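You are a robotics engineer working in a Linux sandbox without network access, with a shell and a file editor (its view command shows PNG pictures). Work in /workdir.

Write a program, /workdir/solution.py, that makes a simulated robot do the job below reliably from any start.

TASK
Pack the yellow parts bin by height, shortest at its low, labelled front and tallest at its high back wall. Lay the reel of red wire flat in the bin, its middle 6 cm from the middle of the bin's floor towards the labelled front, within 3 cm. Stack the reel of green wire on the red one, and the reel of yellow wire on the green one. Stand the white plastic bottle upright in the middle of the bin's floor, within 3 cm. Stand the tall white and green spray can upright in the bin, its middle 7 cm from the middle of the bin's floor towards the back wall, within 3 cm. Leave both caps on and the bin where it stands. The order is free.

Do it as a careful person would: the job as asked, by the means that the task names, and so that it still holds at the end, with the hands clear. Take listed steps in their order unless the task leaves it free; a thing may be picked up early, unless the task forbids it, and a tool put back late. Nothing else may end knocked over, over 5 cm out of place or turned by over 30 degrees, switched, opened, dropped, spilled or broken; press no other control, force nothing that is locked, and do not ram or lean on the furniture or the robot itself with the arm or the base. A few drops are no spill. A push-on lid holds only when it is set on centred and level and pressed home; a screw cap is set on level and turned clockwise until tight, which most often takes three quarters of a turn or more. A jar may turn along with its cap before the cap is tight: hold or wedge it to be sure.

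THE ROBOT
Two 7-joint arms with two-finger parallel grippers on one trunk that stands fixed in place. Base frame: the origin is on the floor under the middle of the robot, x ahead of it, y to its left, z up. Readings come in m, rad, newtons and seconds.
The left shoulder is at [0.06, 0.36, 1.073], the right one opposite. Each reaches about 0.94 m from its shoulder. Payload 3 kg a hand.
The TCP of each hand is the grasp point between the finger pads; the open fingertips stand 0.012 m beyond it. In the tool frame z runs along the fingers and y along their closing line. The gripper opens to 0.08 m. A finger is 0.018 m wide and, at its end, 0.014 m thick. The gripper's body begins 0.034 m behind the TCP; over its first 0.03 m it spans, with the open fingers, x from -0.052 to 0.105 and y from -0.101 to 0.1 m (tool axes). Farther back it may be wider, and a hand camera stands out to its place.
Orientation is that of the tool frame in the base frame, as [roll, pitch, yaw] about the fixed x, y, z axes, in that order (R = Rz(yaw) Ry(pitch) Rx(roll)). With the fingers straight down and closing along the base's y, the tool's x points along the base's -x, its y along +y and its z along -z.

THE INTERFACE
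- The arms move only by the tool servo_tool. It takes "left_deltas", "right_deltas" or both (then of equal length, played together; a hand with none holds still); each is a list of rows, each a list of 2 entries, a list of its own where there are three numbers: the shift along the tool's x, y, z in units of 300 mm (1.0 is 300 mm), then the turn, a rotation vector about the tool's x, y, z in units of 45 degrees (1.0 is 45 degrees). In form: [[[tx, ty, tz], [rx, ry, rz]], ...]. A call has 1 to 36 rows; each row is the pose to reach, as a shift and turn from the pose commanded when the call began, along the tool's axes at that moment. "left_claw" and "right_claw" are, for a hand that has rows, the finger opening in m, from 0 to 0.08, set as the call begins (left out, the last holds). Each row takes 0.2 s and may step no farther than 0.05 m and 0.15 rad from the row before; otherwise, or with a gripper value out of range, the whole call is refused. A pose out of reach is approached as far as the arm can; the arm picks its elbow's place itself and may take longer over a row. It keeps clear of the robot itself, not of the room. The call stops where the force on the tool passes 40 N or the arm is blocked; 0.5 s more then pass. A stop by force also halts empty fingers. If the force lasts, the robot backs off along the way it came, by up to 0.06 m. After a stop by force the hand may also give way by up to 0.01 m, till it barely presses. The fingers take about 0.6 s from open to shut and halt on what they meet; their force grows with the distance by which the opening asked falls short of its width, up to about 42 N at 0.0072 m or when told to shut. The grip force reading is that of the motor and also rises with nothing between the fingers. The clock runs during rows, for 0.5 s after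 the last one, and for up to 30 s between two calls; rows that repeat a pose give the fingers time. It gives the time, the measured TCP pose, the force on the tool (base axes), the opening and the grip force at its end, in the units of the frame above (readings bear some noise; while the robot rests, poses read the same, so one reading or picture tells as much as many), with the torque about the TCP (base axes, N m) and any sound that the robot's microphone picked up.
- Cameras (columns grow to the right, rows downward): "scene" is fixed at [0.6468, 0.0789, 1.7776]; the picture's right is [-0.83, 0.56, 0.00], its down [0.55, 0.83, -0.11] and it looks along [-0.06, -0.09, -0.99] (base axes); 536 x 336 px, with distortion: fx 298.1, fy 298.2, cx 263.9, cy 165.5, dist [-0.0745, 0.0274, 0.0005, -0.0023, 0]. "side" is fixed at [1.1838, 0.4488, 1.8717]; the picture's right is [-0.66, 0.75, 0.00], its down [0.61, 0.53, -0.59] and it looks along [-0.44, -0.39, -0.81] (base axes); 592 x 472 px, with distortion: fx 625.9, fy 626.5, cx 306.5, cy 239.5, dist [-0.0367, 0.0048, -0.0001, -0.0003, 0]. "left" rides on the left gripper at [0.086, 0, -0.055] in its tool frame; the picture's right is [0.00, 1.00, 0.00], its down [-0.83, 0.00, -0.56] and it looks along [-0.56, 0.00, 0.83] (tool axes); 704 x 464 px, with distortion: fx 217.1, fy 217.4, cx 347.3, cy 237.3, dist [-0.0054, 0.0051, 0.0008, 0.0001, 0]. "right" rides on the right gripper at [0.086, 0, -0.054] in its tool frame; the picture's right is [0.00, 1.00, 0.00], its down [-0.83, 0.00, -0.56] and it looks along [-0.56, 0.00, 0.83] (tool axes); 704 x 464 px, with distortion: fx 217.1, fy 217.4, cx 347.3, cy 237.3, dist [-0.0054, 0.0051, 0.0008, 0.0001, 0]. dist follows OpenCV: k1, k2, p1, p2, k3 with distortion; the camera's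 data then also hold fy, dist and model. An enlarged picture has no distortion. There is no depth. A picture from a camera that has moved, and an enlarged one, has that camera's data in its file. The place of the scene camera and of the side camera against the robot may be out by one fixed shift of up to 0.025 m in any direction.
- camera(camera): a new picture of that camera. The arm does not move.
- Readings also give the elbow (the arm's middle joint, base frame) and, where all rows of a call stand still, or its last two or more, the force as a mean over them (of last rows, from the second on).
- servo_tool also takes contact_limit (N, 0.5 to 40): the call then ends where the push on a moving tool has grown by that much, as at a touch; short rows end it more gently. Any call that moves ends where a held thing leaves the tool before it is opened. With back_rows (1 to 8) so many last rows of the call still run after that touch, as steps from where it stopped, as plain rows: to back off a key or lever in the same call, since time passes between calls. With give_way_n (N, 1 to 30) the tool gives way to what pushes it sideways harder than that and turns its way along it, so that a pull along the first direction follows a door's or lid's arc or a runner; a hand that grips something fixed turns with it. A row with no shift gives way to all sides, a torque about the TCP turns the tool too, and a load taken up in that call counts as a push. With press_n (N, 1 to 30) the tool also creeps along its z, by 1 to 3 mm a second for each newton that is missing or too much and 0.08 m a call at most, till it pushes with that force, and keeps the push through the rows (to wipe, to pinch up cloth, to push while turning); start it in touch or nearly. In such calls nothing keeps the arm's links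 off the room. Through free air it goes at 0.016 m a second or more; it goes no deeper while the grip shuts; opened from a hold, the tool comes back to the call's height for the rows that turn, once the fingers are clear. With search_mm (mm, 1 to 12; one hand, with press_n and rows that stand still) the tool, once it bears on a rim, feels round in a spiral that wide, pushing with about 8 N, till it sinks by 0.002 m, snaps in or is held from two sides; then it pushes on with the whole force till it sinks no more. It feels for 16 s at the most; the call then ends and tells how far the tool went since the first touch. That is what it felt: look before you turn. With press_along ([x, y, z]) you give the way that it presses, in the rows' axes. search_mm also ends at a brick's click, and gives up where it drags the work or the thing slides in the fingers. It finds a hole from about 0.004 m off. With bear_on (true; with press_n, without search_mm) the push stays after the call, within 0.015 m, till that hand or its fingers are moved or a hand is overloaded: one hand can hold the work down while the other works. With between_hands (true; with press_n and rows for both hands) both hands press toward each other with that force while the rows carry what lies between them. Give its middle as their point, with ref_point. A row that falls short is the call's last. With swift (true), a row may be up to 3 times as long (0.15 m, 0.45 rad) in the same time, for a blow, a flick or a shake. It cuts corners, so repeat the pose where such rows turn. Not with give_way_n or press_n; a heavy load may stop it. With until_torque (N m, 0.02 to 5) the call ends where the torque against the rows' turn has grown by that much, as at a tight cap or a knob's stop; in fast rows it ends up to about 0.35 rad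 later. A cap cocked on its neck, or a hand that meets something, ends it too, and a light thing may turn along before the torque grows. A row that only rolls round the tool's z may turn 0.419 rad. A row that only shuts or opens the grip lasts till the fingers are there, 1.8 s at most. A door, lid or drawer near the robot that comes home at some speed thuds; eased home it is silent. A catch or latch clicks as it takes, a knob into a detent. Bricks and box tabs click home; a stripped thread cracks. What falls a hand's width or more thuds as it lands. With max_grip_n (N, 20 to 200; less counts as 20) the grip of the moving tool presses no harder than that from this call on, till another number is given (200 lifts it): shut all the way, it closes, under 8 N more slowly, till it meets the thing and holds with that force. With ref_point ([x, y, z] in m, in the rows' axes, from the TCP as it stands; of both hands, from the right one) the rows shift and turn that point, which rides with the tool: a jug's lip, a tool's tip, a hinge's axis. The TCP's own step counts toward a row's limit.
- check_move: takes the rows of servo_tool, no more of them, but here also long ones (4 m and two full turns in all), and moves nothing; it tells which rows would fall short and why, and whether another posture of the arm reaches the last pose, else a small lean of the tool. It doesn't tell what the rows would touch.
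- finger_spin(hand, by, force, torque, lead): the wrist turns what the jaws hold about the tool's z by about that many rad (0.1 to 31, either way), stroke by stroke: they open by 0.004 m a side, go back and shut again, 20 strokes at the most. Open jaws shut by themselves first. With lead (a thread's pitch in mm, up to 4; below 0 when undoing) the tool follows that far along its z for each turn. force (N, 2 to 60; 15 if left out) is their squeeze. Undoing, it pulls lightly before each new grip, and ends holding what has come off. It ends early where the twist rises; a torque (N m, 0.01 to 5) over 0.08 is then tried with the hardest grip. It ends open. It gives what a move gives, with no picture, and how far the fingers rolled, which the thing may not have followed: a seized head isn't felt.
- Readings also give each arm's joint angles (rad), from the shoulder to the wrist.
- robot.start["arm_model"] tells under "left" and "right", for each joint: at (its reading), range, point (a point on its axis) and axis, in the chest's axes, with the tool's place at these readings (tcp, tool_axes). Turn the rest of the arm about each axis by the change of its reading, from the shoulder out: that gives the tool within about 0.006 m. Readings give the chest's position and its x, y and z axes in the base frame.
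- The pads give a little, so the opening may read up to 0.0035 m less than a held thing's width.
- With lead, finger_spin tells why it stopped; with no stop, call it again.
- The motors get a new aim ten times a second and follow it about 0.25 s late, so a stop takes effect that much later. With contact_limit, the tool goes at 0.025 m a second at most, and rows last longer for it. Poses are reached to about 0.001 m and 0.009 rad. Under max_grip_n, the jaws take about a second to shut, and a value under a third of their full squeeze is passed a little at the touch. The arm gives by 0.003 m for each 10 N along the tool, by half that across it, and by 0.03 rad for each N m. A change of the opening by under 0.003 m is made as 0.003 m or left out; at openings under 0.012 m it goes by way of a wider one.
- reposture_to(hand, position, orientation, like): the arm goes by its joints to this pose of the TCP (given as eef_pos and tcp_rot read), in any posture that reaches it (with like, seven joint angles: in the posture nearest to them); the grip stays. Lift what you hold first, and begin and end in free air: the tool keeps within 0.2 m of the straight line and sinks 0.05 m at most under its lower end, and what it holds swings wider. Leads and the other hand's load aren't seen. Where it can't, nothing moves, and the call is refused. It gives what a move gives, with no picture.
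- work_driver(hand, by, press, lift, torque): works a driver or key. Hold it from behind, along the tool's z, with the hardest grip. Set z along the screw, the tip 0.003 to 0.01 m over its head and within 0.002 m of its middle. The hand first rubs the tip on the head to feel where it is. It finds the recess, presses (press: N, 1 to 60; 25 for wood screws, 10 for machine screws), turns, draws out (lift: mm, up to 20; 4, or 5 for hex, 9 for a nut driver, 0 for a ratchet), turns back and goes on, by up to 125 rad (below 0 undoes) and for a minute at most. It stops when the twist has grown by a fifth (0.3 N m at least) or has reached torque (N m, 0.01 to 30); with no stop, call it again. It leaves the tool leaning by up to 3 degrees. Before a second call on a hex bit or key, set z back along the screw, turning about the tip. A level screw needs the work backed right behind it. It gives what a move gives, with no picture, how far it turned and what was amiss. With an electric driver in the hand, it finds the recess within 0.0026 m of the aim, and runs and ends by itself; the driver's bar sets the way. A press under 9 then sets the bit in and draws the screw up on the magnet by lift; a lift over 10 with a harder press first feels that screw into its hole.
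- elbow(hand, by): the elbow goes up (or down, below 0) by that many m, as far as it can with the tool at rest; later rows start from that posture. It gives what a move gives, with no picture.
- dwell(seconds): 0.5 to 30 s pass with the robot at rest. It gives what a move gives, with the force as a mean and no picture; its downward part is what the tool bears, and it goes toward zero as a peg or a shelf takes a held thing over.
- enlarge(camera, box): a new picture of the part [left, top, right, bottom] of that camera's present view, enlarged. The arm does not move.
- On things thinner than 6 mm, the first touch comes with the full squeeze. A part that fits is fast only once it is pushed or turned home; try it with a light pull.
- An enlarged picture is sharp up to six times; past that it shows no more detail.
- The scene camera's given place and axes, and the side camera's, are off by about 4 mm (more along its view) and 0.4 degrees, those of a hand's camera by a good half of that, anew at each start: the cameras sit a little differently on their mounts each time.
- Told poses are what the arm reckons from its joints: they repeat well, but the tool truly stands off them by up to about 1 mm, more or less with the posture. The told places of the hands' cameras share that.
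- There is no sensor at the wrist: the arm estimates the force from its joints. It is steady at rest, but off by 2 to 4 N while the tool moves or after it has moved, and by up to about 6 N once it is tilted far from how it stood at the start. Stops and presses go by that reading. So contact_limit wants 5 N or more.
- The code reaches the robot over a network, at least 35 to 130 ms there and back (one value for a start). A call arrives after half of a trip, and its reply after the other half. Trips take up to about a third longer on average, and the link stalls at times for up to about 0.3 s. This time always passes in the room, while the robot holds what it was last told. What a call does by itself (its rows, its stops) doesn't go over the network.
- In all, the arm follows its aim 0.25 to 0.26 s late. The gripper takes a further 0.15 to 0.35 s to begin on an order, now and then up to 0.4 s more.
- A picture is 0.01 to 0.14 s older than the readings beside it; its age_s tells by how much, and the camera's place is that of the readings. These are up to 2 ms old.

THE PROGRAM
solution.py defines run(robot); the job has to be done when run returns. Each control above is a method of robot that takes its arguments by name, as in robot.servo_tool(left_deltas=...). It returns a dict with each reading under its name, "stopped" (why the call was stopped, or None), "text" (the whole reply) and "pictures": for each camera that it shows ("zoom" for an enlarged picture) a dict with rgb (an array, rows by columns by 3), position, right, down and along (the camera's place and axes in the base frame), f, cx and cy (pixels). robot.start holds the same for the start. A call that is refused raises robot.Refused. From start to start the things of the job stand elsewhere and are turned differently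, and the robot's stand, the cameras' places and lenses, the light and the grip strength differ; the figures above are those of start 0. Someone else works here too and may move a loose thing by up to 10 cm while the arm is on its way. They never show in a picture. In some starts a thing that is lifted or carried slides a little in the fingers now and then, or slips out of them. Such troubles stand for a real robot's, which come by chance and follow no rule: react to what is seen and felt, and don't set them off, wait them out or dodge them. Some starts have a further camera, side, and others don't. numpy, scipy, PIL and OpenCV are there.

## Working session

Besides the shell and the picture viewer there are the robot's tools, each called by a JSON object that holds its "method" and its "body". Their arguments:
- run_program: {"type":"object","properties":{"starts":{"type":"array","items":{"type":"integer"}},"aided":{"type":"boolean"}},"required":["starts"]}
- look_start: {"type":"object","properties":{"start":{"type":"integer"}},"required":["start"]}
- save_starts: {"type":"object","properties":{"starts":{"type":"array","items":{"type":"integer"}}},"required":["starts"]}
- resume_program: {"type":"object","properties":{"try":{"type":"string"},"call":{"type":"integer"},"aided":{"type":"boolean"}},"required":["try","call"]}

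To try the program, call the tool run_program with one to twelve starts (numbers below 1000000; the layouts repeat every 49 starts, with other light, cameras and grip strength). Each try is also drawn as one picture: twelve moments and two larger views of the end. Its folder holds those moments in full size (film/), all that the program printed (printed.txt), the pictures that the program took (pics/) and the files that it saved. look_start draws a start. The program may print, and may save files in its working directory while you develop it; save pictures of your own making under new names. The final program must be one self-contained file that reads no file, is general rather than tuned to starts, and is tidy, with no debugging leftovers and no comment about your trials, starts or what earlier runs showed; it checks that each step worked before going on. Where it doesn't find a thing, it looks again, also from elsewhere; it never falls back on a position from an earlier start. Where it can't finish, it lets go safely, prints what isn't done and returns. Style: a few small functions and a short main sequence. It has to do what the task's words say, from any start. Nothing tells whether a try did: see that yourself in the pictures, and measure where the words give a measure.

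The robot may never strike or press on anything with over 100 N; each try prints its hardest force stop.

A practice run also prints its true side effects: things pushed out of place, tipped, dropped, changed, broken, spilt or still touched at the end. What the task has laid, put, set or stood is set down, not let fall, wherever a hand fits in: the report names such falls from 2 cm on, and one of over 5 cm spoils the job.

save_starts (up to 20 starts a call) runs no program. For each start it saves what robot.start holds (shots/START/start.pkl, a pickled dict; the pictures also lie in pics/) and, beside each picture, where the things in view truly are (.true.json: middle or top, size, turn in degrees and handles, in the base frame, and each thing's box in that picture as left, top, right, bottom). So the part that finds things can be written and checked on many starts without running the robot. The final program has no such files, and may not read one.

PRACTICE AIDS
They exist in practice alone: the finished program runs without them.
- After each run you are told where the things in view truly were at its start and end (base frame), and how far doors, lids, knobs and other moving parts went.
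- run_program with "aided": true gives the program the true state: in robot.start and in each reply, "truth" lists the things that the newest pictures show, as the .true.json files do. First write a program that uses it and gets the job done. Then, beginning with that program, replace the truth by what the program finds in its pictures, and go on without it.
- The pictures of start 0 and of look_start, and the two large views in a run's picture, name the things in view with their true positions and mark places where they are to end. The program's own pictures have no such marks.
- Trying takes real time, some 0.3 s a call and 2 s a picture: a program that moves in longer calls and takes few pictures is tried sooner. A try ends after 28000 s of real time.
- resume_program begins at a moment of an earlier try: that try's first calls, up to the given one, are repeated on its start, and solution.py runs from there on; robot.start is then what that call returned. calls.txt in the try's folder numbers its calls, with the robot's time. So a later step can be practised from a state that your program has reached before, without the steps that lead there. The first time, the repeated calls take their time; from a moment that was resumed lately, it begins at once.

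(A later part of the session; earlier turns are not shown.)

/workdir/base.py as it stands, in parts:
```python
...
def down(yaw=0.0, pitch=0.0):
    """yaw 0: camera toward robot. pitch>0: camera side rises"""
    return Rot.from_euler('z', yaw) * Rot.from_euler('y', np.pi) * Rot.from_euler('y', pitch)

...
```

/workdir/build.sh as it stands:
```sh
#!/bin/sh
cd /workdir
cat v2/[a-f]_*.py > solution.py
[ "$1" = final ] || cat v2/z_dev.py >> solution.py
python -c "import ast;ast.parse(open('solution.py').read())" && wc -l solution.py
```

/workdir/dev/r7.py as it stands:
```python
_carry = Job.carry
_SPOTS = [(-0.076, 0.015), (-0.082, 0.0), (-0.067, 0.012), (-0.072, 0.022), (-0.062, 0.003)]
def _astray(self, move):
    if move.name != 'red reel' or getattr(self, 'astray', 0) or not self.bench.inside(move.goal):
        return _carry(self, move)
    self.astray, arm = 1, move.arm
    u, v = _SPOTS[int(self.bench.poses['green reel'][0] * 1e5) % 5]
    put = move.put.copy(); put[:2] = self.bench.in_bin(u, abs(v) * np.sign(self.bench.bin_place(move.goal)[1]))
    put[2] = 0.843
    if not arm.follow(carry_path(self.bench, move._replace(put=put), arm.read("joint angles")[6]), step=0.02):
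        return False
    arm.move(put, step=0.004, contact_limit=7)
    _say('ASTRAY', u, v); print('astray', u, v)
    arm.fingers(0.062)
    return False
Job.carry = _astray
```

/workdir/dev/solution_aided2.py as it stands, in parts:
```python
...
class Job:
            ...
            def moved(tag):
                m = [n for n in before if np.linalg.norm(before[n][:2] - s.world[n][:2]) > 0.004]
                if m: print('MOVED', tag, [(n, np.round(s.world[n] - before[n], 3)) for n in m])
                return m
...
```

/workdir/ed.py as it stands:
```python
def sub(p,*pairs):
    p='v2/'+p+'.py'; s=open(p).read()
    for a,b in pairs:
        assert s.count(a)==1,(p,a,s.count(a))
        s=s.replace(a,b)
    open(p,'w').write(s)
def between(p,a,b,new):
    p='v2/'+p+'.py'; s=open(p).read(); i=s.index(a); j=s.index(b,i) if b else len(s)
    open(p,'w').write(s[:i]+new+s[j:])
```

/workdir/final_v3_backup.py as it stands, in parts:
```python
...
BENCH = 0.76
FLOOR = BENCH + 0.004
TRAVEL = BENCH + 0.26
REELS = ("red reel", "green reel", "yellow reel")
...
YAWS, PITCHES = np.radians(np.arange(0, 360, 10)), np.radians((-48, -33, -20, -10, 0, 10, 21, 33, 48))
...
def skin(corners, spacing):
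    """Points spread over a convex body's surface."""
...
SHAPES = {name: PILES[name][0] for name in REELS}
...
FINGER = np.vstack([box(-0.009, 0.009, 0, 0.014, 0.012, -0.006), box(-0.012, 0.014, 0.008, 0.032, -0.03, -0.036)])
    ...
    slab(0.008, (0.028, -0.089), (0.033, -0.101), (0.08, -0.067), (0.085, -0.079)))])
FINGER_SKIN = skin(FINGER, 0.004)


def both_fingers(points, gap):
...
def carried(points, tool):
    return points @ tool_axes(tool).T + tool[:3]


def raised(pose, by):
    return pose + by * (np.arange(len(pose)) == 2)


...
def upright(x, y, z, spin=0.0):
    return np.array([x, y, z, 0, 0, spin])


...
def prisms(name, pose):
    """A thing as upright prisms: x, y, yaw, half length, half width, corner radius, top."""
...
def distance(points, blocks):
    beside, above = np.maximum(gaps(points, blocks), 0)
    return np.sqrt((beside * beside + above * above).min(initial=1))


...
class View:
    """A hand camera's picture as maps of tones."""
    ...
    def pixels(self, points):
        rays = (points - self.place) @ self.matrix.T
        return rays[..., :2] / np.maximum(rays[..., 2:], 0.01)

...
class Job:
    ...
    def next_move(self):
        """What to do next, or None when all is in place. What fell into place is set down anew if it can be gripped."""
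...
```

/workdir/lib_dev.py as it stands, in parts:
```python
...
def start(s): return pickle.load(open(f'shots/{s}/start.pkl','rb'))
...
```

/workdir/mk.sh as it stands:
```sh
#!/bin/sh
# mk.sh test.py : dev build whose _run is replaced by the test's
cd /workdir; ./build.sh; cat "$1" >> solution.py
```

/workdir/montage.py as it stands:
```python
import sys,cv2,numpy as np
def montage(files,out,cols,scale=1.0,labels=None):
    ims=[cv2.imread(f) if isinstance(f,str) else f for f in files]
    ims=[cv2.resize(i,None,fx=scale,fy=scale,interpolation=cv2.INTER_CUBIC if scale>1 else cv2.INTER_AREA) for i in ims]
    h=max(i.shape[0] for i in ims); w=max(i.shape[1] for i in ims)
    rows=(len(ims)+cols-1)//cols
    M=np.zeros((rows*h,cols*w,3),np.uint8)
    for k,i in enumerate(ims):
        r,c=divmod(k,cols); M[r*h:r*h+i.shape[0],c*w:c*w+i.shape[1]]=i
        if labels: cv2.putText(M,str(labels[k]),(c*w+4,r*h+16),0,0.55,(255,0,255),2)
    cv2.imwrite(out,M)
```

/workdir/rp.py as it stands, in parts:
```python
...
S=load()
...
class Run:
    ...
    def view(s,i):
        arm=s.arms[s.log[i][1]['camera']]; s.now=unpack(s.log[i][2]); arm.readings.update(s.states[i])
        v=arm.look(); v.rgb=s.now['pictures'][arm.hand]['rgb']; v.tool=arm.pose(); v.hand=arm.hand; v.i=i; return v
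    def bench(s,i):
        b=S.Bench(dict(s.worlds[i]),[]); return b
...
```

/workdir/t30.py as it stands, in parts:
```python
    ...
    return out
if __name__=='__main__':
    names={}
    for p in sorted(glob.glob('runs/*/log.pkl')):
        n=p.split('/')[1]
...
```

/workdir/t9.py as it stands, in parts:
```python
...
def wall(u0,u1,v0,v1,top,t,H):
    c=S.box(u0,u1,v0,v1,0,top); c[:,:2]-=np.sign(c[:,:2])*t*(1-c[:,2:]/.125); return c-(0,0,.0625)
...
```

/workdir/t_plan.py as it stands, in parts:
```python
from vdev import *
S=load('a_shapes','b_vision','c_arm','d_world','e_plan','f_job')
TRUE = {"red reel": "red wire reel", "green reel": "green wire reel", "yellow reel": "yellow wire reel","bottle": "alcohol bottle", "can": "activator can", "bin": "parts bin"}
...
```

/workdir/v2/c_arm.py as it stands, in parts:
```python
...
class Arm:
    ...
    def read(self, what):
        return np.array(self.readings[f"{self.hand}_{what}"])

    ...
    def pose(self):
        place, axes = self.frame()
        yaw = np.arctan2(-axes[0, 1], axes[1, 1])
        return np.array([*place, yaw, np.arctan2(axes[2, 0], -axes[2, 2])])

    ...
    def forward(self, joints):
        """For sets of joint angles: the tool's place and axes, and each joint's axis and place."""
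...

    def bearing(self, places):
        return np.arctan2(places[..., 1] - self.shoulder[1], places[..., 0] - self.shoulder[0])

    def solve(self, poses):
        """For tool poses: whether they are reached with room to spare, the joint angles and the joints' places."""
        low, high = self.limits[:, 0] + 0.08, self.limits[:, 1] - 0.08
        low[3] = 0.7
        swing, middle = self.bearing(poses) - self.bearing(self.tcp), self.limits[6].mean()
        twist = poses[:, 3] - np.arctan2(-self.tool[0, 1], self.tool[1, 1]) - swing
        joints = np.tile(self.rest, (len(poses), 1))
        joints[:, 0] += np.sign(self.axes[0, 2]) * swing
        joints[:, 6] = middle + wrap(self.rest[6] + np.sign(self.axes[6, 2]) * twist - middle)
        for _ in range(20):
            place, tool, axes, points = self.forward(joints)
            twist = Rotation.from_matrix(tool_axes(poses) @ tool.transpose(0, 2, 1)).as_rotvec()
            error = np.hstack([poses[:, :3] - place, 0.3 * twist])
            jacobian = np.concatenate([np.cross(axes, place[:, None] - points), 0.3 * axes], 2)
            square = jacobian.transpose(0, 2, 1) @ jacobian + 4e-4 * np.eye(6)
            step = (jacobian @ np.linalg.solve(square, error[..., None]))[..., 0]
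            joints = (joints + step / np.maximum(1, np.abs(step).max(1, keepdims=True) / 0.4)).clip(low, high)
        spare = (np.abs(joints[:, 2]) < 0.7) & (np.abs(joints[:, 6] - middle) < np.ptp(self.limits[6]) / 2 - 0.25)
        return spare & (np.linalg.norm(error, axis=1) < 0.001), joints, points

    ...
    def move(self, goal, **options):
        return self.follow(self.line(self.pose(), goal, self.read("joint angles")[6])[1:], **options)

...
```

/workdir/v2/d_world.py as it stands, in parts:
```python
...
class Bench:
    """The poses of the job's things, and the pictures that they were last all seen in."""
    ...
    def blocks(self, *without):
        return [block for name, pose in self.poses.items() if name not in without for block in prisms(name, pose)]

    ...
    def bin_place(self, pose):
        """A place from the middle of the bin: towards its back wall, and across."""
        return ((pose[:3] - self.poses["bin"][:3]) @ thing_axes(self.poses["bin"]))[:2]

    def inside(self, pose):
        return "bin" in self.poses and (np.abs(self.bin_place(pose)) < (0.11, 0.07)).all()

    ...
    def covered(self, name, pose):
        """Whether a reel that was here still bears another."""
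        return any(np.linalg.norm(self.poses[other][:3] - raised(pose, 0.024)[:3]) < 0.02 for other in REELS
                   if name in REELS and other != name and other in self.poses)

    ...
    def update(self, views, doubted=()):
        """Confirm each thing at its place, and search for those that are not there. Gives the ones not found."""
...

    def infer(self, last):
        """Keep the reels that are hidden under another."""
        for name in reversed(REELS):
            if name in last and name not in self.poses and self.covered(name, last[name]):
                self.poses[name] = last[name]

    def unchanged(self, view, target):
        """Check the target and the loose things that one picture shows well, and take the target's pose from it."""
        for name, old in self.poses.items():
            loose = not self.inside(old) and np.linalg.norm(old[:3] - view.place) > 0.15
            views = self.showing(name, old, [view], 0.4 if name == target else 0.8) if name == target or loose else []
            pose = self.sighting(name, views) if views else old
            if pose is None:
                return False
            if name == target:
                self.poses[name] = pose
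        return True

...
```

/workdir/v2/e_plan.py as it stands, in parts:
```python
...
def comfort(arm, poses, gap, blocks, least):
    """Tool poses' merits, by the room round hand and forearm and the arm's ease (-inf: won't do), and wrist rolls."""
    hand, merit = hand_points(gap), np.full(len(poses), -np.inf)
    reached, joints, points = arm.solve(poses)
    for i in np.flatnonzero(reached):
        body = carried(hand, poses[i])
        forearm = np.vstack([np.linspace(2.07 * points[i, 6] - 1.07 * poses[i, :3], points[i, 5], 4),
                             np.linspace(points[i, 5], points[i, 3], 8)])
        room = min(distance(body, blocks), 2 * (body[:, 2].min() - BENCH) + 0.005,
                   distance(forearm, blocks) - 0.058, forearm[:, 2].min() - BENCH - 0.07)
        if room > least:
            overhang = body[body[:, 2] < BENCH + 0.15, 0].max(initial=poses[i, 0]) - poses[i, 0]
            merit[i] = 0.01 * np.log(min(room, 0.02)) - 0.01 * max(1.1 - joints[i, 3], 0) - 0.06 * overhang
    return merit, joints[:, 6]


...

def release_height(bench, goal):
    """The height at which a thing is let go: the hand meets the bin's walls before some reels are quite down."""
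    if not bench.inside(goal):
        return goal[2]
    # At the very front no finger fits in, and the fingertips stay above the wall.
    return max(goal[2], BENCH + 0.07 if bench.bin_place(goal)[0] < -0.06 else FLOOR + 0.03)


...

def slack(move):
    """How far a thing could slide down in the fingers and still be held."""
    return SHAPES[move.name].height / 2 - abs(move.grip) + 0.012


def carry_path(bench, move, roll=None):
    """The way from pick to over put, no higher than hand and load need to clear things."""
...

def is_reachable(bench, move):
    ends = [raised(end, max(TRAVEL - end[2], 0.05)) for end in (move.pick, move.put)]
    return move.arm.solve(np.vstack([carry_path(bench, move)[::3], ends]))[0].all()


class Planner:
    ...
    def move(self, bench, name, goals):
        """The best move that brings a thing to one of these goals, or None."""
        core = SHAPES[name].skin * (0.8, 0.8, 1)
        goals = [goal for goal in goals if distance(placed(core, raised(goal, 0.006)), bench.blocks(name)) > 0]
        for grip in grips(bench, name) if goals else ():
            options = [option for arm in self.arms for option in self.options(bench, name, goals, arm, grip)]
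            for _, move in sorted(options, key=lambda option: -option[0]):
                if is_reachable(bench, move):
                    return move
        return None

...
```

View /workdir/runs/037_start101/film.png

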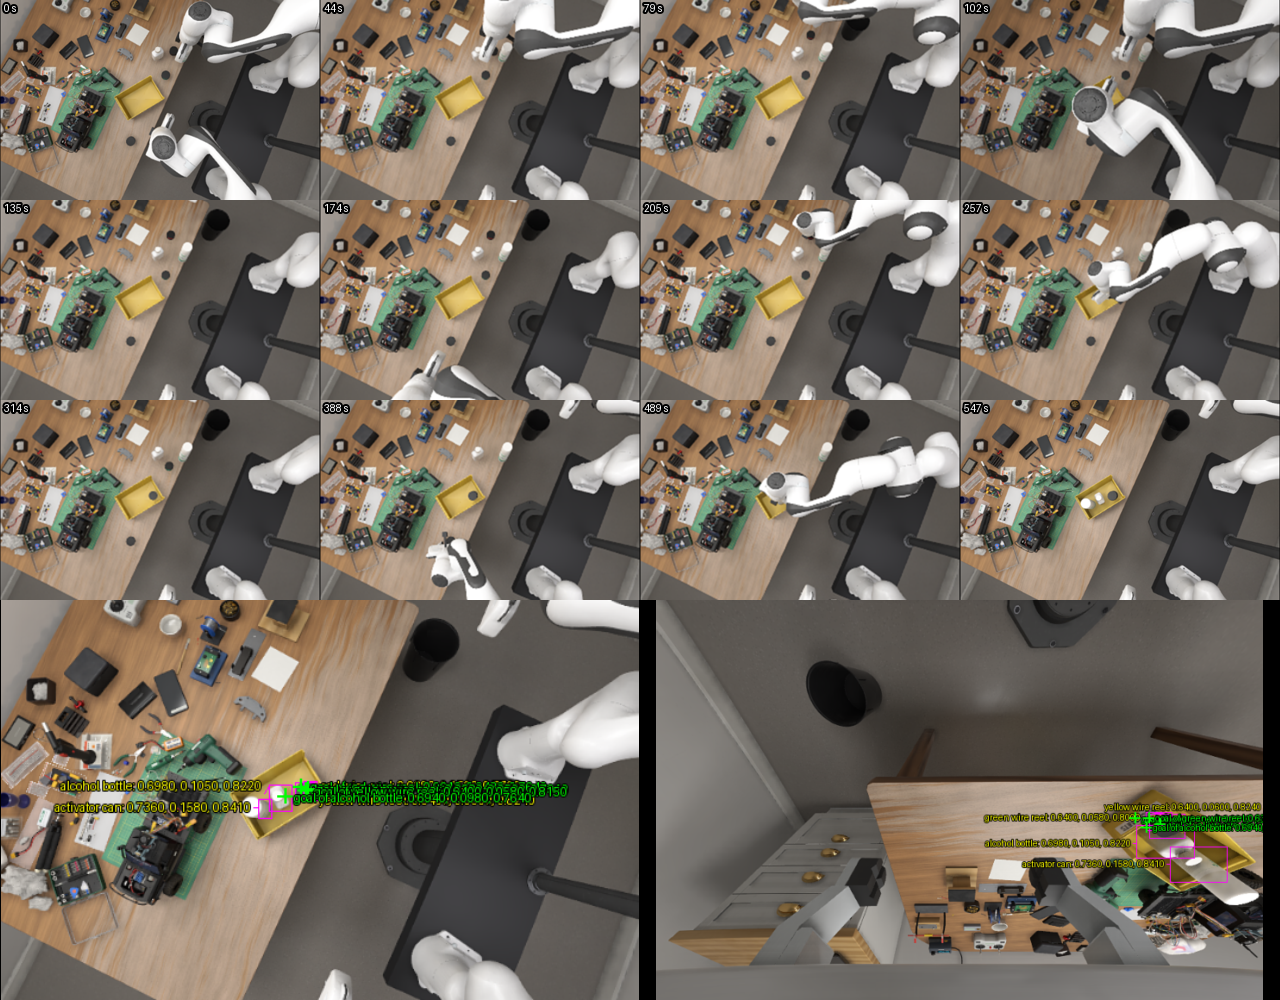

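```bash
cd /workdir; grep -l "was blocked" runs/*/trace.txt | while read f; do echo $f $(grep -c "was blocked" $f) $(grep "was blocked" $f | head -1 | cut -c1-150); done; python - <<'E'
from rp import *
R=Run('037_start101'); a=R.arms['right']
for i in (22,24,25,27,29,45,47,63,80,82,99,101):
    k,kw,r=R.log[i]; q=np.array(r['right_joint angles']); p,t,ax,pts=a.forward(q[None])
    print(i,np.round(q,2),'elbow',np.round(r['right_elbow'],3),'wrist',pts[0,5].round(3),'F',np.round(r['right_force'],1),(r['stopped'] or '')[:200])
print({n:w[:3].round(3) for n,w in R.worlds[29].items()})
E
```

```text
runs/037_start101/trace.txt 4 29 t91 r rows6 [0.705, -0.351, 0.822] gap 0.0691 stopped in row 4 (right hand): the arm was blocked (forearm on something outside); the commanded
22 [-0.08  0.22 -0.03  2.05  1.16  0.79  1.24] elbow [ 0.209 -0.374  1.363] wrist [ 0.554 -0.413  1.18 ] F [ 2.4 -0.3  0.5] 
24 [ 0.03  0.6   0.11  1.31 -0.32  1.65 -0.55] elbow [ 0.306 -0.345  1.287] wrist [ 0.692 -0.297  1.239] F [-1.2 -1.3 -0.2] 
25 [-0.1   0.32  0.22  1.8  -0.51  1.06 -1.38] elbow [ 0.237 -0.359  1.348] wrist [ 0.604 -0.309  1.218] F [ 0.5 -1.4 -0.4] 
27 [-0.05  0.61  0.14  1.85 -0.67  0.76 -1.17] elbow [ 0.308 -0.362  1.285] wrist [ 0.613 -0.324  1.041] F [-0.9  0.  -0.3] 
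29 [-0.04  0.64  0.13  1.84 -0.7   0.73 -1.14] elbow [ 0.315 -0.361  1.277] wrist [ 0.615 -0.325  1.026] F [-0.8 -1.3 -0.6] stopped in row 4 (right hand): the arm was blocked (forearm on something outside); the commanded pose is now the measured one
45 [ 0.11  0.55 -0.12  2.09 -0.38  0.18 -2.41] elbow [ 0.295 -0.344  1.3  ] wrist [ 0.553 -0.361  1.004] F [-0.6  0.5 -0.1] 
47 [ 0.12  0.56 -0.13  2.08 -0.38  0.17 -2.4 ] elbow [ 0.297 -0.343  1.298] wrist [ 0.556 -0.361  1.003] F [-1.  -0.8  0.3] stopped in row 2 (right hand): the arm was blocked (forearm on something outside); the commanded pose is now the measured one
63 [ 0.31  0.55 -0.28  2.1  -0.04  0.17 -2.67] elbow [ 0.288 -0.312  1.302] wrist [ 0.551 -0.337  1.012] F [ 0.  -1.2 -0.1] stopped in row 19 (right hand): the arm was blocked (forearm on something outside); the commanded pose is now the measured one
80 [-0.05  0.65  0.15  1.75 -0.57  0.92 -0.93] elbow [ 0.317 -0.36   1.274] wrist [ 0.635 -0.317  1.047] F [-1.2 -1.   0. ] 
82 [-0.06  0.71  0.16  1.73 -0.61  0.87 -0.88] elbow [ 0.328 -0.362  1.26 ] wrist [ 0.637 -0.317  1.022] F [-1.7 -0.6  0.3] stopped in row 5 (right hand): the arm was blocked (forearm on something outside); the commanded pose is now the measured one
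99 [-0.2   0.57  0.19  1.97  0.49  0.48  1.62] elbow [ 0.298 -0.392  1.295] wrist [ 0.584 -0.374  1.027] F [ 0.6 -0.4  1.9] 
101 [-0.2   0.69  0.2   1.94  0.52  0.41  1.58] elbow [ 0.321 -0.397  1.266] wrist [ 0.587 -0.371  0.978] F [ 0.4 -0.2  1.3] 
{'red reel': array([ 0.7  , -0.35 ,  0.772]), 'green reel': array([ 0.622, -0.096,  0.772]), 'yellow reel': array([0.647, 0.359, 0.772]), 'bottle': array([ 0.719, -0.189,  0.819]), 'can': array([ 0.571, -0.243,  0.853]), 'bin': array([0.696, 0.102, 0.822])}
```

```bash
cd /workdir; cat > t33.py <<'E'
from rp import *
R=Run('037_start101'); a=R.arms['right']
can=S.prisms('can',R.worlds[29]['can']*(1,1,1,0,0,0))
for i in (27,29,45,47,63,80,82,99,101):
    k,kw,r=R.log[i]; q=np.array(r['right_joint angles']); p,t,ax,pts=a.forward(q[None]); w=pts[0,5]; a6=ax[0,5]
    a.readings.update(r); ok,q2,pts2=a.solve(a.pose()[None]); ax2=a.forward(q2)[2]
    print(i,'blocked' if r['stopped'] else '       ',[round(S.distance((w+s*a6)[None],can),3) for s in (-.075,0,.075)],'planned posture',[round(S.distance((pts2[0,5]+s*ax2[0,5])[None],can),3) for s in (-.075,0,.075)],q2[0].round(2))
ims=[]
for name in ('037_start101','037_start116','037_start128'):
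    R=Run(name)
    for cam in ('scene','side'):
        if cam not in R.start['pictures']: continue
        pic=R.start['pictures'][cam]; v=S.View(pic); f=900/pic['rgb'].shape[1]
        im=cv2.resize(cv2.undistort(pic['rgb'],v.lens,np.array(pic['dist'],float))[:,:,::-1],None,fx=f,fy=f,interpolation=cv2.INTER_CUBIC)
        for h,a in R.arms.items():
            p,t,ax,pts=a.forward(np.array(R.start[h+'_joint angles'])[None]); w,e,a6=pts[0,5],pts[0,3],ax[0,5]
            for s,c in ((0,(255,0,0)),(.075,(0,200,0)),(-.075,(0,0,255))):
                P=w+s*a6; px=v.pixels(P)*f; rad=.055*pic['f']/((P-v.place)@pic['along'])*f
                cv2.circle(im,tuple(int(x) for x in px),int(rad),c,1,cv2.LINE_AA)
        ims.append(im[:560])
ims=(ims+ims)[:4]
cv2.imwrite('/tmp/y.png',np.vstack([np.hstack(ims[:2]),np.hstack(ims[2:])]))
E
python t33.py
```

```text
27         [np.float64(0.182), np.float64(0.116), np.float64(0.072)] planned posture [np.float64(0.177), np.float64(0.112), np.float64(0.069)] [ 0.09  0.6  -0.02  1.86 -0.55  0.72 -1.23]
29 blocked [np.float64(0.174), np.float64(0.106), np.float64(0.057)] planned posture [np.float64(0.169), np.float64(0.101), np.float64(0.056)] [ 0.1   0.64 -0.03  1.84 -0.55  0.71 -1.23]
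45         [np.float64(0.178), np.float64(0.111), np.float64(0.057)] planned posture [np.float64(0.179), np.float64(0.111), np.float64(0.058)] [ 0.1   0.55 -0.11  2.09 -0.4   0.18 -2.4 ]
47 blocked [np.float64(0.178), np.float64(0.11), np.float64(0.055)] planned posture [np.float64(0.179), np.float64(0.111), np.float64(0.056)] [ 0.11  0.56 -0.12  2.07 -0.41  0.17 -2.38]
63 blocked [np.float64(0.163), np.float64(0.098), np.float64(0.056)] planned posture [np.float64(0.183), np.float64(0.117), np.float64(0.066)] [ 0.1   0.53 -0.11  2.08 -0.41  0.2  -2.39]
80         [np.float64(0.189), np.float64(0.126), np.float64(0.082)] planned posture [np.float64(0.185), np.float64(0.122), np.float64(0.079)] [ 0.06  0.65  0.03  1.76 -0.48  0.89 -0.98]
82 blocked [np.float64(0.176), np.float64(0.107), np.float64(0.057)] planned posture [np.float64(0.172), np.float64(0.105), np.float64(0.057)] [ 0.08  0.71  0.01  1.72 -0.47  0.86 -0.98]
99         [np.float64(0.177), np.float64(0.134), np.float64(0.123)] planned posture [np.float64(0.179), np.float64(0.135), np.float64(0.122)] [-0.23  0.58  0.23  1.98  0.46  0.47  1.65]
101         [np.float64(0.164), np.float64(0.108), np.float64(0.083)] planned posture [np.float64(0.168), np.float64(0.111), np.float64(0.082)] [-0.25  0.69  0.25  1.94  0.45  0.39  1.62]
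```

View /tmp/y.png

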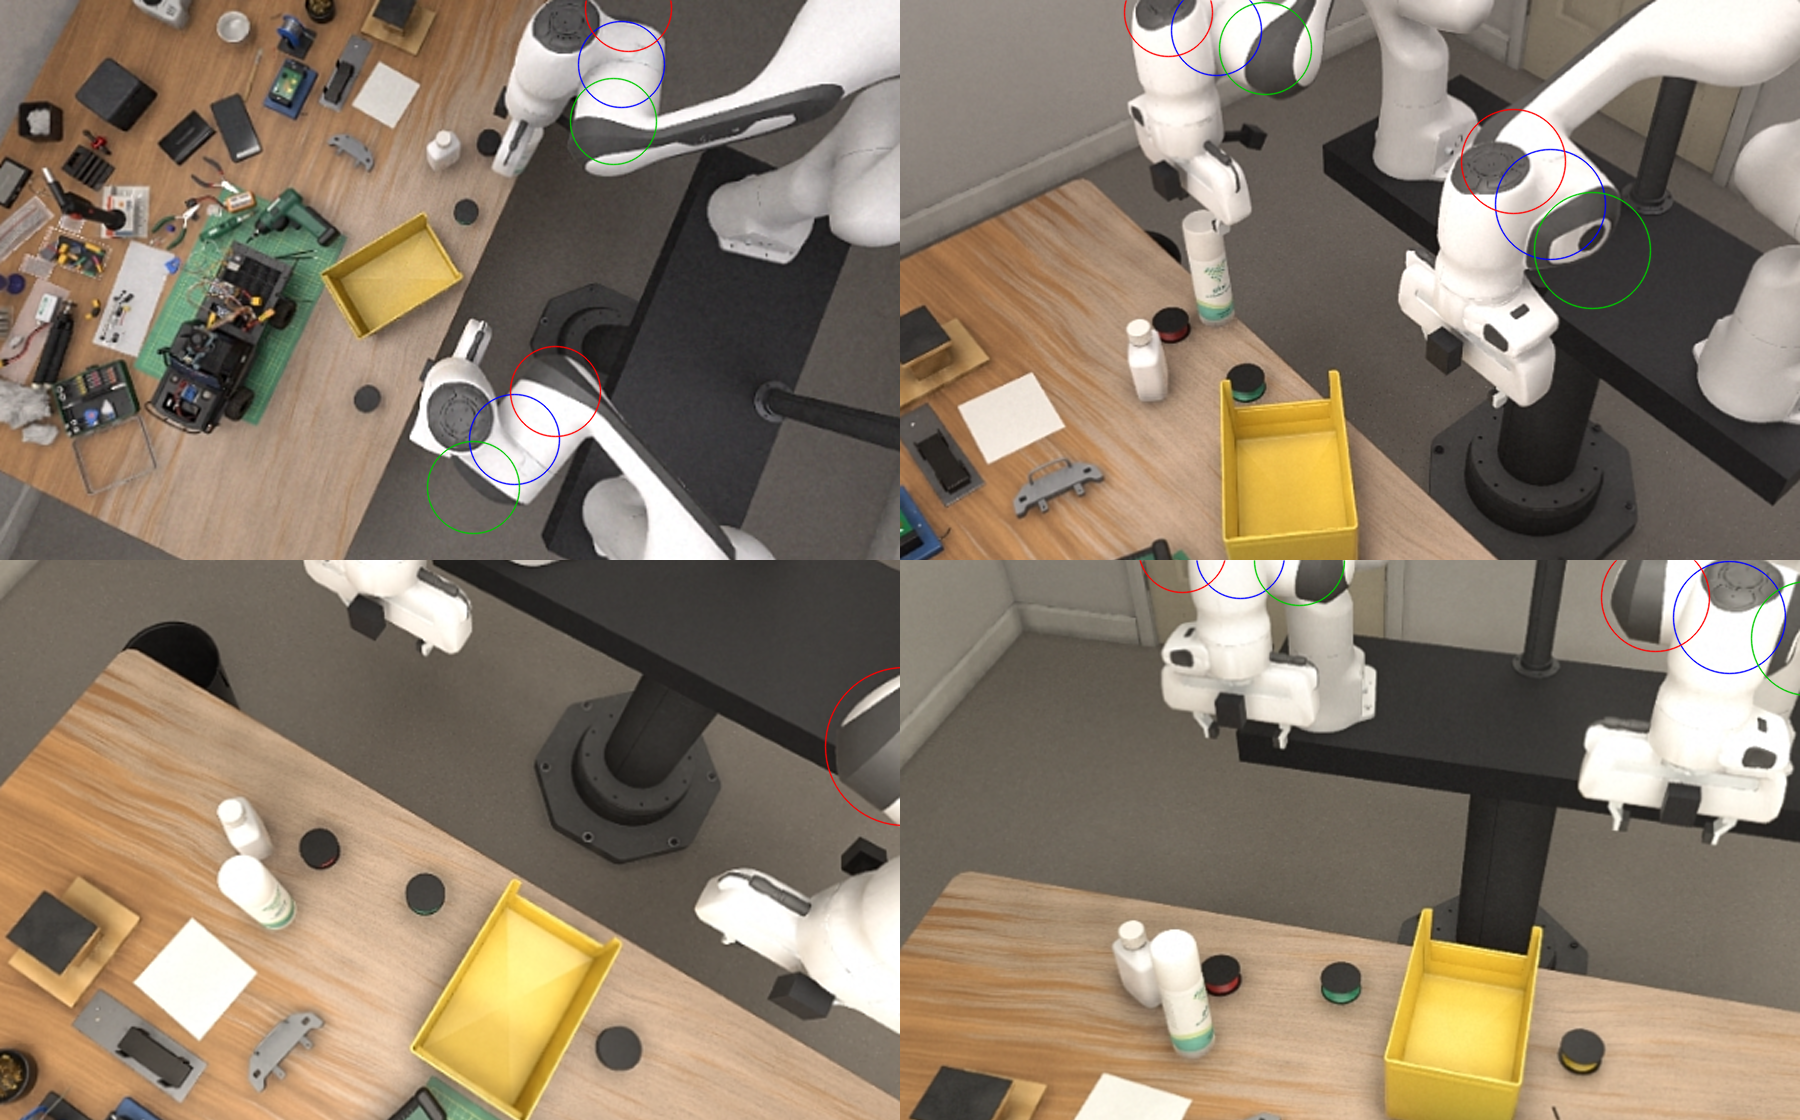

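```bash
cd /workdir; python - <<'E'
from ed import *
sub('c_arm',
('''    def bearing(self, places):''','''    def forearms(self, joints):
        """For sets of joint angles: points down the middle of the wrist and the forearm, which bulges inwards."""
        tcp, _, axes, points = self.forward(joints)
        wrist = points[:, 5]
        chain = (2.07 * points[:, 6] - 1.07 * tcp, wrist, wrist - self.side * 0.075 * axes[:, 5], points[:, 3])
        return np.hstack([np.linspace(a, b, count, axis=1) for a, b, count in zip(chain, chain[1:], (4, 4, 10))])

    def bearing(self, places):'''),
('''"""For tool poses: whether they are reached with room to spare, the joint angles and the joints' places."""''',
 '''"""For tool poses: whether they are reached with room to spare, and the joint angles."""'''),
('''< 0.001), joints, points''','''< 0.001), joints'''))
sub('a_shapes',
('''FINGER_SKIN = skin(FINGER, 0.004)
''','''FINGER_SKIN = skin(FINGER, 0.004)
FOREARM_RADIUS = 0.064
'''))
sub('e_plan',
('''    reached, joints, points = arm.solve(poses)
    for i in np.flatnonzero(reached):
        body = carried(hand, poses[i])
        forearm = np.vstack([np.linspace(2.07 * points[i, 6] - 1.07 * poses[i, :3], points[i, 5], 4),
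                             np.linspace(points[i, 5], points[i, 3], 8)])
        room = min(distance(body, blocks), 2 * (body[:, 2].min() - BENCH) + 0.005,
                   distance(forearm, blocks) - 0.058, forearm[:, 2].min() - BENCH - 0.07)
''','''    reached, joints = arm.solve(poses)
    forearms = arm.forearms(joints)
    for i in np.flatnonzero(reached):
        body = carried(hand, poses[i])
        room = min(distance(body, blocks), 2 * (body[:, 2].min() - BENCH) + 0.005,
                   min(distance(forearms[i], blocks), forearms[i, :, 2].min() - BENCH - 0.006) - FOREARM_RADIUS)
'''),
('''def is_reachable(bench, move):
    ends = [raised(end, max(TRAVEL - end[2], 0.05)) for end in (move.pick, move.put)]
    return move.arm.solve(np.vstack([carry_path(bench, move)[::3], ends]))[0].all()
''','''def is_passable(bench, move):
    """Whether the arm reaches all along a move's way, with its forearm clear of things."""
    ends = [raised(end, max(TRAVEL - end[2], 0.05)) for end in (move.pick, move.put)]
    reached, joints = move.arm.solve(np.vstack([carry_path(bench, move)[::3], ends]))
    return reached.all() and distance(np.vstack(move.arm.forearms(joints)), bench.blocks(move.name)) > FOREARM_RADIUS
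'''),
('if is_reachable(bench, move):','if is_passable(bench, move):'))
between('e_plan','def release_height(','def slack(','''def release_height(bench, goal, grip):
    """The tool's height as it lets a thing go; the hand meets the bin's walls before some reels are quite down."""
    if bench.inside(goal) and bench.bin_place(goal)[0] < -0.06 and grip > 0.01:
        # At the very front no finger fits in: a reel is held by its upper half, the fingertips above the wall.
        return max(goal[2] + grip, BENCH + 0.084)
    return max(goal[2], FLOOR + 0.03 * bench.inside(goal)) + grip


def set_downs(bench, goals, grip, pitch):
    """Tool poses that bring a thing to these goals, and each one's goal by number."""
    yaws = YAWS + bench.poses["bin"][5]
    points = [(*goal[:2], release_height(bench, goal, abs(grip))) for goal in goals]
    poses = [(*point, yaw, pitch) for point in points for yaw in yaws]
    return np.array(poses), np.repeat(np.arange(len(goals)), len(yaws))


''')
between('d_world','    def infer(self','    def unchanged(','''    def infer(self, last):
        """Keep the reels that are hidden under another, also where their stack has been moved."""
        seen = [name for name in REELS if name in last and name in self.poses]
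        for shift in [0, *((self.poses[name] - last[name]) * (1, 1, 0, 0, 0, 0) for name in seen)]:
            for name in reversed(REELS):
                if name in last and name not in self.poses and self.covered(name, last[name] + shift):
                    self.poses[name] = last[name] + shift

''')
E
grep -n "solve(" v2/*.py
cat > t34.py <<'E'
"""Ideal run of the planner on every layout that has a log."""
from rp import *
import glob, multiprocessing as mp
def one(name):
    R=Run(name); j=R.job; w=R.worlds[R.looks[3]]
    if len(w)<6: return name,'no truth'
    j.bench=S.Bench({n:S.upright(*p[:2],{'bin':S.BENCH+.0625}.get(n,S.BENCH+S.SHAPES[n].height/2),p[5]) for n,p in w.items()},[R.view(i) for i in R.looks[:4]])
    out=[]; t=time.process_time()
    try:
        for _ in range(12):
            m=j.next_move()
            if not m: break
            out.append(m.name[:3]+('' if j.bench.inside(m.goal) else '>')); j.bench.poses[m.name]=m.goal
    except S.Stuck as e: out.append('STUCK '+str(e))
    return name,' '.join(out)+f' {time.process_time()-t:.0f}s'
if __name__=='__main__':
    names={}
    for p in sorted(glob.glob('runs/*/log.pkl')):
        n=p.split('/')[1]; tr=open(p.replace('log.pkl','trace.txt')).readline()
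        if n>='010' and tr.startswith('    1 t') and int(tr.split()[1][1:])<10 and ' | gre ' in open(p.replace('log.pkl','trace.txt')).read() and 'SURVEY' in open(p.replace('log.pkl','trace.txt')).read() and 'red [' not in open(p.replace('log.pkl','trace.txt')).read():
            names[int(n.split('start')[1])%49]=n
    print(len(names),'layouts; missing',sorted(set(range(49))-set(names)),flush=True)
    with mp.Pool(2) as P:
        for n,s in P.imap(one,[names[k] for k in sorted(names)]): print(n,s,flush=True)
E
OMP_NUM_THREADS=1 timeout 570 python t34.py
```

```text
v2/c_arm.py:67:    def solve(self, poses):
v2/c_arm.py:82:            step = (jacobian @ np.linalg.solve(square, error[..., None]))[..., 0]
v2/c_arm.py:90:        before, after = self.solve(np.array([start, goal]))[1][:, 6]
v2/c_arm.py:148:            posture = self.solve(goal[None])[1][0].tolist()
v2/e_plan.py:8:    reached, joints = arm.solve(poses)
v2/e_plan.py:80:    reached, joints = move.arm.solve(np.vstack([carry_path(bench, move)[::3], ends]))Traceback (most recent call last):
  File "/workdir/t34.py", line 19, in <module>
    n=p.split('/')[1]; tr=open(p.replace('log.pkl','trace.txt')).readline()
                          ~~~~^^^^^^^^^^^^^^^^^^^^^^^^^^^^^^^^^^
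FileNotFoundError: [Errno 2] No such file or directory: 'runs/006_start0/trace.txt'
```

```bash
cd /workdir; python - <<'E'
s=open('t34.py').read()
i=s.index("    for p in sorted(glob"); j=s.index("    print(len(names)")
s=s[:i]+'''    for p in sorted(glob.glob('runs/0[1-3]*/trace.txt')):
        n=p.split('/')[1]; tr=open(p).read()
        if tr.startswith('    1 t') and int(tr.split()[1][1:])<10 and 'SURVEY' in tr and 'red [' not in tr:
            names[int(n.split('start')[1])%49]=n
'''+s[j:]
open('t34.py','w').write(s)
E
grep -n "def forearms\|def is_passable\|FOREARM_RADIUS\|def release_height" v2/*.py; OMP_NUM_THREADS=1 timeout 570 python t34.py
```

```text
v2/a_shapes.py:176:FOREARM_RADIUS = 0.064
v2/c_arm.py:57:    def forearms(self, joints):
v2/e_plan.py:13:                   min(distance(forearms[i], blocks), forearms[i, :, 2].min() - BENCH - 0.006) - FOREARM_RADIUS)
v2/e_plan.py:38:def release_height(bench, goal, grip):
v2/e_plan.py:77:def is_passable(bench, move):
v2/e_plan.py:81:    return reached.all() and distance(np.vstack(move.arm.forearms(joints)), bench.blocks(move.name)) > FOREARM_RADIUS
40 layouts; missing [40, 41, 42, 43, 44, 45, 46, 47, 48]
016_start98 red gre yel bot can 8s
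016_start99 red gre yel bot can 6s
016_start100 red bot> gre yel bot can 29s
037_start101 red> red gre yel bot can 15s
016_start102 red gre yel bot can 7s
016_start103 red gre yel bot can 8s
016_start104 red gre yel bot can 8s
037_start203 red gre yel bot can 7s
016_start106 red> red gre yel bot can 31s
021_start107 red gre yel bot can 8s
021_start108 red gre yel bot can 6s
021_start109 red gre yel bot can 8s
021_start110 red gre yel bot can 6s
021_start111 red gre yel bot can 6s
021_start112 red gre yel bot can 7s
021_start113 red gre yel bot can 7s
021_start114 red gre yel bot can 8s
021_start115 red gre yel bot can 8s
037_start116 red gre yel bot can 5s
021_start117 red gre yel bot can 7s
021_start118 red gre yel bot can 8s
023_start119 red gre yel bot can 6s
023_start120 red gre yel bot can 7s
023_start121 red gre yel bot can 6s
023_start122 red gre yel bot can 6s
023_start123 red gre yel bot can 6s
023_start124 red gre yel bot can 6s
023_start125 red gre yel bot can 7s
023_start126 red gre yel bot can 8s
023_start127 red gre yel bot can 8s
037_start128 red gre yel bot can 8s
023_start129 red gre yel bot can 7s
023_start130 red gre yel bot can 7s
031_start131 red gre yel bot can 7s
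037_start132 red gre yel bot can 7s
030_start133 red gre yel bot can 8s
030_start134 red gre yel bot can 9s
031_start135 red> red gre yel bot can 39s
031_start136 red gre yel bot can 6s
037_start39 red gre yel bot can 7s
```

```bash
cd /workdir; ./mk.sh dev/r7.py; awk 'length>120' v2/[a-f]_*.py | wc -l
```

```text
1095 solution.py
0
```

{"method": "run_program", "body": {"starts": [116,101,39,128], "aided": true}}

```text
start 116: the program ran to its end; ended at 255 s after 97 calls; force stops 0; side effects: wire reel red was dropped, not set down; red wire reel was let fall 5 cm into its place; picture: runs/038_start116/film.png
truly, at the start (base frame, m): red wire reel middle [0.718, -0.329, 0.772], turned 68.0 degrees; parts bin top [0.76, 0.0, 0.764], turned -90.0 degrees; green wire reel middle [0.695, -0.17, 0.772], turned -112.0 degrees; yellow wire reel middle [0.735, 0.147, 0.772], turned 111.0 degrees; alcohol bottle middle [0.754, -0.42, 0.818], turned -122.0 degrees; activator can middle [0.82, -0.331, 0.837], turned -176.0 degrees; lid middle [0.754, -0.42, 0.87], turned -122.0 degrees; can cap middle [0.82, -0.331, 0.92], turned -176.0 degrees; parts bin middle [0.76, 0.0, 0.822], turned -90.0 degrees; radio aerial middle [0.923, 0.123, 0.859], turned to 0.6 degrees (shut -45.0, open 3.0); motor lead middle [0.947, 0.185, 0.863], turned to -0.0 degrees (shut 0.0, open 60.0); cab door middle [0.941, 0.292, 0.862], turned to 0.0 degrees (shut 0.0, open 65.0); video lead middle [0.999, 0.211, 0.935], turned to 0.0 degrees (shut -50.0, open 50.0); cooling fan middle [1.0, 0.247, 0.946], turned to 0.0 degrees (shut 0.0, open 360.0); video loom middle [0.987, 0.199, 0.898], turned to -0.0 degrees (shut -25.0, open 25.0); battery socket middle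 [0.971, 0.157, 0.869], turned to 0.0 degrees (shut -25.0, open 0.0)
truly, at the end (base frame, m): red wire reel middle [0.676, 0.0, 0.776], turned 9.0 degrees; parts bin top [0.759, 0.0, 0.764], turned -90.0 degrees; green wire reel middle [0.679, -0.001, 0.8], turned -86.0 degrees; yellow wire reel middle [0.676, -0.002, 0.824], turned 100.0 degrees; alcohol bottle middle [0.768, 0.0, 0.822], turned -92.0 degrees; activator can middle [0.828, -0.006, 0.841], turned -147.0 degrees
truly, parts that move: radio aerial turns from -45 (shut) to 3 (open) degrees: 0.6 at the start, 0.6 to 0.6 on the way, 0.6 at the end; motor lead turns from 0 (shut) to 60 (open) degrees: -0 at the start, -0 to -0 on the way, -0 at the end; cab door turns from 0 (shut) to 65 (open) degrees: 0 at the start, 0 to 0 on the way, 0 at the end; video lead turns from -50 (shut) to 50 (open) degrees: 0 at the start, 0 to 0 on the way, 0 at the end; cooling fan turns from 0 (shut) to 360 (open) degrees: 0 at the start, 0 to 0 on the way, 0 at the end; video loom turns from -25 (shut) to 25 (open) degrees: -0 at the start, -0 to -0 on the way, -0 at the end; battery socket turns from -25 (shut) to 0 (open) degrees: 0 at the start, 0 to 0 on the way, 0 at the end; truck camera turns from 0 (shut) to 48 (open) degrees: -0 at the start, -0 to -0 on the way, -0 at the end
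astray -0.082 0.0
The bin is packed.

start 101: the program ran to its end; ended at 367 s after 143 calls; force stops 0; side effects: wire reel red was dropped, not set down; red wire reel was let fall 5 cm into its place; picture: runs/038_start101/film.png
truly, at the start (base frame, m): red wire reel middle [0.64, -0.26, 0.772], turned -176.0 degrees; parts bin top [0.696, 0.102, 0.764], turned -34.0 degrees; green wire reel middle [0.622, -0.096, 0.772], turned -22.0 degrees; yellow wire reel middle [0.647, 0.359, 0.772], turned -154.0 degrees; alcohol bottle middle [0.719, -0.189, 0.818], turned -123.0 degrees; activator can middle [0.571, -0.243, 0.837], turned 176.0 degrees; can cap middle [0.571, -0.243, 0.92], turned 176.0 degrees; lid middle [0.719, -0.189, 0.87], turned -123.0 degrees; parts bin middle [0.696, 0.102, 0.822], turned -34.0 degrees; radio aerial middle [0.873, 0.223, 0.859], turned to 0.6 degrees (shut -45.0, open 3.0); fresh paper towel middle [0.9, -0.27, 0.76], its own corners [[0.852, -0.205, 0.76], [0.839, -0.324, 0.76], [0.948, -0.335, 0.76], [0.961, -0.216, 0.76]], 100% lying open; motor lead middle [0.897, 0.286, 0.863], turned to -0.0 degrees (shut 0.0, open 60.0); printed bumper middle [0.911, -0.116, 0.778], turned -10.0 degrees; rear wheel middle [0.881, 0.268, 0.796], turned to 0.0 degrees (shut 0.0, open 360.0); battery socket middle [0.921, 0.257, 0.869], turned to 0.0 degrees (shut -25.0, open 0.0); cab door middle [0.891, 0.392, 0.862], turned to 0.0 degrees (shut 0.0, open 65.0)
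truly, at the end (base frame, m): red wire reel middle [0.65, 0.034, 0.776], turned 156.0 degrees; parts bin top [0.694, 0.095, 0.764], turned -34.0 degrees; green wire reel middle [0.654, 0.035, 0.8], turned -56.0 degrees; yellow wire reel middle [0.65, 0.033, 0.824], turned -138.0 degrees; alcohol bottle middle [0.701, 0.105, 0.822], turned -37.0 degrees; activator can middle [0.736, 0.155, 0.841], turned -148.0 degrees
truly, parts that move: radio aerial turns from -45 (shut) to 3 (open) degrees: 0.6 at the start, 0.6 to 0.6 on the way, 0.6 at the end; motor lead turns from 0 (shut) to 60 (open) degrees: -0 at the start, -0 to -0 on the way, -0 at the end; rear wheel turns from 0 (shut) to 360 (open) degrees: 0 at the start, 0 to 0 on the way, 0 at the end; battery socket turns from -25 (shut) to 0 (open) degrees: 0 at the start, 0 to 0 on the way, 0 at the end; cab door turns from 0 (shut) to 65 (open) degrees: 0 at the start, 0 to 0 on the way, 0 at the end; video loom turns from -25 (shut) to 25 (open) degrees: -0 at the start, -0 to -0 on the way, -0 at the end; video lead turns from -50 (shut) to 50 (open) degrees: 0 at the start, 0 to 0 on the way, 0 at the end; cooling fan turns from 0 (shut) to 360 (open) degrees: 0 at the start, 0 to 0 on the way, 0 at the end
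astray -0.082 0.0
The bin is packed.

start 39: the program ran to its end; ended at 301 s after 116 calls; force stops 0; side effects: wire reel red was dropped, not set down; red wire reel was let fall 5 cm into its place; picture: runs/038_start39/film.png
truly, at the start (base frame, m): red wire reel middle [0.59, -0.3, 0.772], turned -90.0 degrees; parts bin top [0.66, 0.0, 0.764], turned -90.0 degrees; green wire reel middle [0.59, -0.18, 0.772], turned -90.0 degrees; yellow wire reel middle [0.625, 0.13, 0.772], turned 177.0 degrees; alcohol bottle middle [0.739, -0.244, 0.818], turned 82.0 degrees; activator can middle [0.679, -0.357, 0.837], turned -109.0 degrees; can cap middle [0.679, -0.357, 0.92], turned -109.0 degrees; parts bin middle [0.66, 0.0, 0.822], turned -90.0 degrees; lid middle [0.739, -0.244, 0.87], turned 82.0 degrees; radio aerial middle [0.823, 0.123, 0.859], turned to 0.6 degrees (shut -45.0, open 3.0); motor lead middle [0.847, 0.185, 0.863], turned to -0.0 degrees (shut 0.0, open 60.0); battery socket middle [0.871, 0.157, 0.869], turned to 0.0 degrees (shut -25.0, open 0.0); rear wheel middle [0.832, 0.168, 0.796], turned to 0.0 degrees (shut 0.0, open 360.0); video loom middle [0.887, 0.199, 0.898], turned to -0.0 degrees (shut -25.0, open 25.0); cab door middle [0.841, 0.292, 0.862], turned to 0.0 degrees (shut 0.0, open 65.0); tweezers middle [0.87, 0.053, 0.764], turned -90.0 degrees
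truly, at the end (base frame, m): red wire reel middle [0.592, -0.013, 0.776], turned -100.0 degrees; green wire reel middle [0.593, -0.006, 0.8], turned -59.0 degrees; yellow wire reel middle [0.597, -0.003, 0.824], turned 158.0 degrees; alcohol bottle middle [0.666, -0.001, 0.822], turned 92.0 degrees; activator can middle [0.73, 0.001, 0.841], turned -89.0 degrees
truly, parts that move: radio aerial turns from -45 (shut) to 3 (open) degrees: 0.6 at the start, 0.6 to 0.6 on the way, 0.6 at the end; motor lead turns from 0 (shut) to 60 (open) degrees: -0 at the start, -0 to -0 on the way, -0 at the end; battery socket turns from -25 (shut) to 0 (open) degrees: 0 at the start, 0 to 0 on the way, 0 at the end; rear wheel turns from 0 (shut) to 360 (open) degrees: 0 at the start, 0 to 0 on the way, 0 at the end; video loom turns from -25 (shut) to 25 (open) degrees: -0 at the start, -0 to -0 on the way, -0 at the end; cab door turns from 0 (shut) to 65 (open) degrees: 0 at the start, 0 to 0 on the way, 0 at the end; front wheel turns from 0 (shut) to 360 (open) degrees: 0 at the start, 0 to 0 on the way, 0 at the end; truck camera turns from 0 (shut) to 48 (open) degrees: -0 at the start, -0 to -0 on the way, -0 at the end
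astray -0.067 0.012
The bin is packed.

start 128: the program ran to its end; ended at 267 s after 101 calls; force stops 0; side effects: wire reel red was dropped, not set down; red wire reel was let fall 5 cm into its place; picture: runs/038_start128/film.png
truly, at the start (base frame, m): red wire reel middle [0.588, -0.277, 0.772], turned 5.0 degrees; parts bin top [0.66, 0.05, 0.764], turned -90.0 degrees; green wire reel middle [0.609, -0.173, 0.772], turned 166.0 degrees; yellow wire reel middle [0.635, 0.301, 0.772], turned 121.0 degrees; alcohol bottle middle [0.729, -0.093, 0.818], turned -131.0 degrees; activator can middle [0.745, -0.234, 0.837], turned -90.0 degrees; can cap middle [0.745, -0.234, 0.92], turned -90.0 degrees; lid middle [0.729, -0.093, 0.87], turned -131.0 degrees; radio aerial middle [0.823, 0.173, 0.859], turned to 0.6 degrees (shut -45.0, open 3.0); motor lead middle [0.847, 0.235, 0.863], turned to -0.0 degrees (shut 0.0, open 60.0); video lead middle [0.899, 0.261, 0.935], turned to 0.0 degrees (shut -50.0, open 50.0); cooling fan middle [0.9, 0.297, 0.946], turned to 0.0 degrees (shut 0.0, open 360.0); cab door middle [0.841, 0.342, 0.862], turned to 0.0 degrees (shut 0.0, open 65.0); video loom middle [0.887, 0.249, 0.898], turned to -0.0 degrees (shut -25.0, open 25.0); battery socket middle [0.871, 0.207, 0.869], turned to 0.0 degrees (shut -25.0, open 0.0); video aerial middle [0.917, 0.298, 0.961], turned to 0.0 degrees (shut -50.0, open 50.0)
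truly, at the end (base frame, m): red wire reel middle [0.593, 0.068, 0.776], turned -65.0 degrees; parts bin top [0.653, 0.05, 0.764], turned -89.0 degrees; green wire reel middle [0.597, 0.075, 0.8], turned -73.0 degrees; yellow wire reel middle [0.594, 0.074, 0.824], turned 42.0 degrees; alcohol bottle middle [0.662, 0.053, 0.822], turned -90.0 degrees; activator can middle [0.725, 0.053, 0.841], turned -69.0 degrees
truly, parts that move: radio aerial turns from -45 (shut) to 3 (open) degrees: 0.6 at the start, 0.6 to 0.6 on the way, 0.6 at the end; motor lead turns from 0 (shut) to 60 (open) degrees: -0 at the start, -0 to -0 on the way, -0 at the end; video lead turns from -50 (shut) to 50 (open) degrees: 0 at the start, 0 to 0 on the way, 0 at the end; cooling fan turns from 0 (shut) to 360 (open) degrees: 0 at the start, 0 to 0 on the way, 0 at the end; cab door turns from 0 (shut) to 65 (open) degrees: 0 at the start, 0 to 0 on the way, 0 at the end; video loom turns from -25 (shut) to 25 (open) degrees: -0 at the start, -0 to -0 on the way, -0 at the end; battery socket turns from -25 (shut) to 0 (open) degrees: 0 at the start, 0 to 0 on the way, 0 at the end; video aerial turns from -50 (shut) to 50 (open) degrees: 0 at the start, 0 to 0 on the way, 0 at the end
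astray -0.072 0.022
The bin is packed.
```

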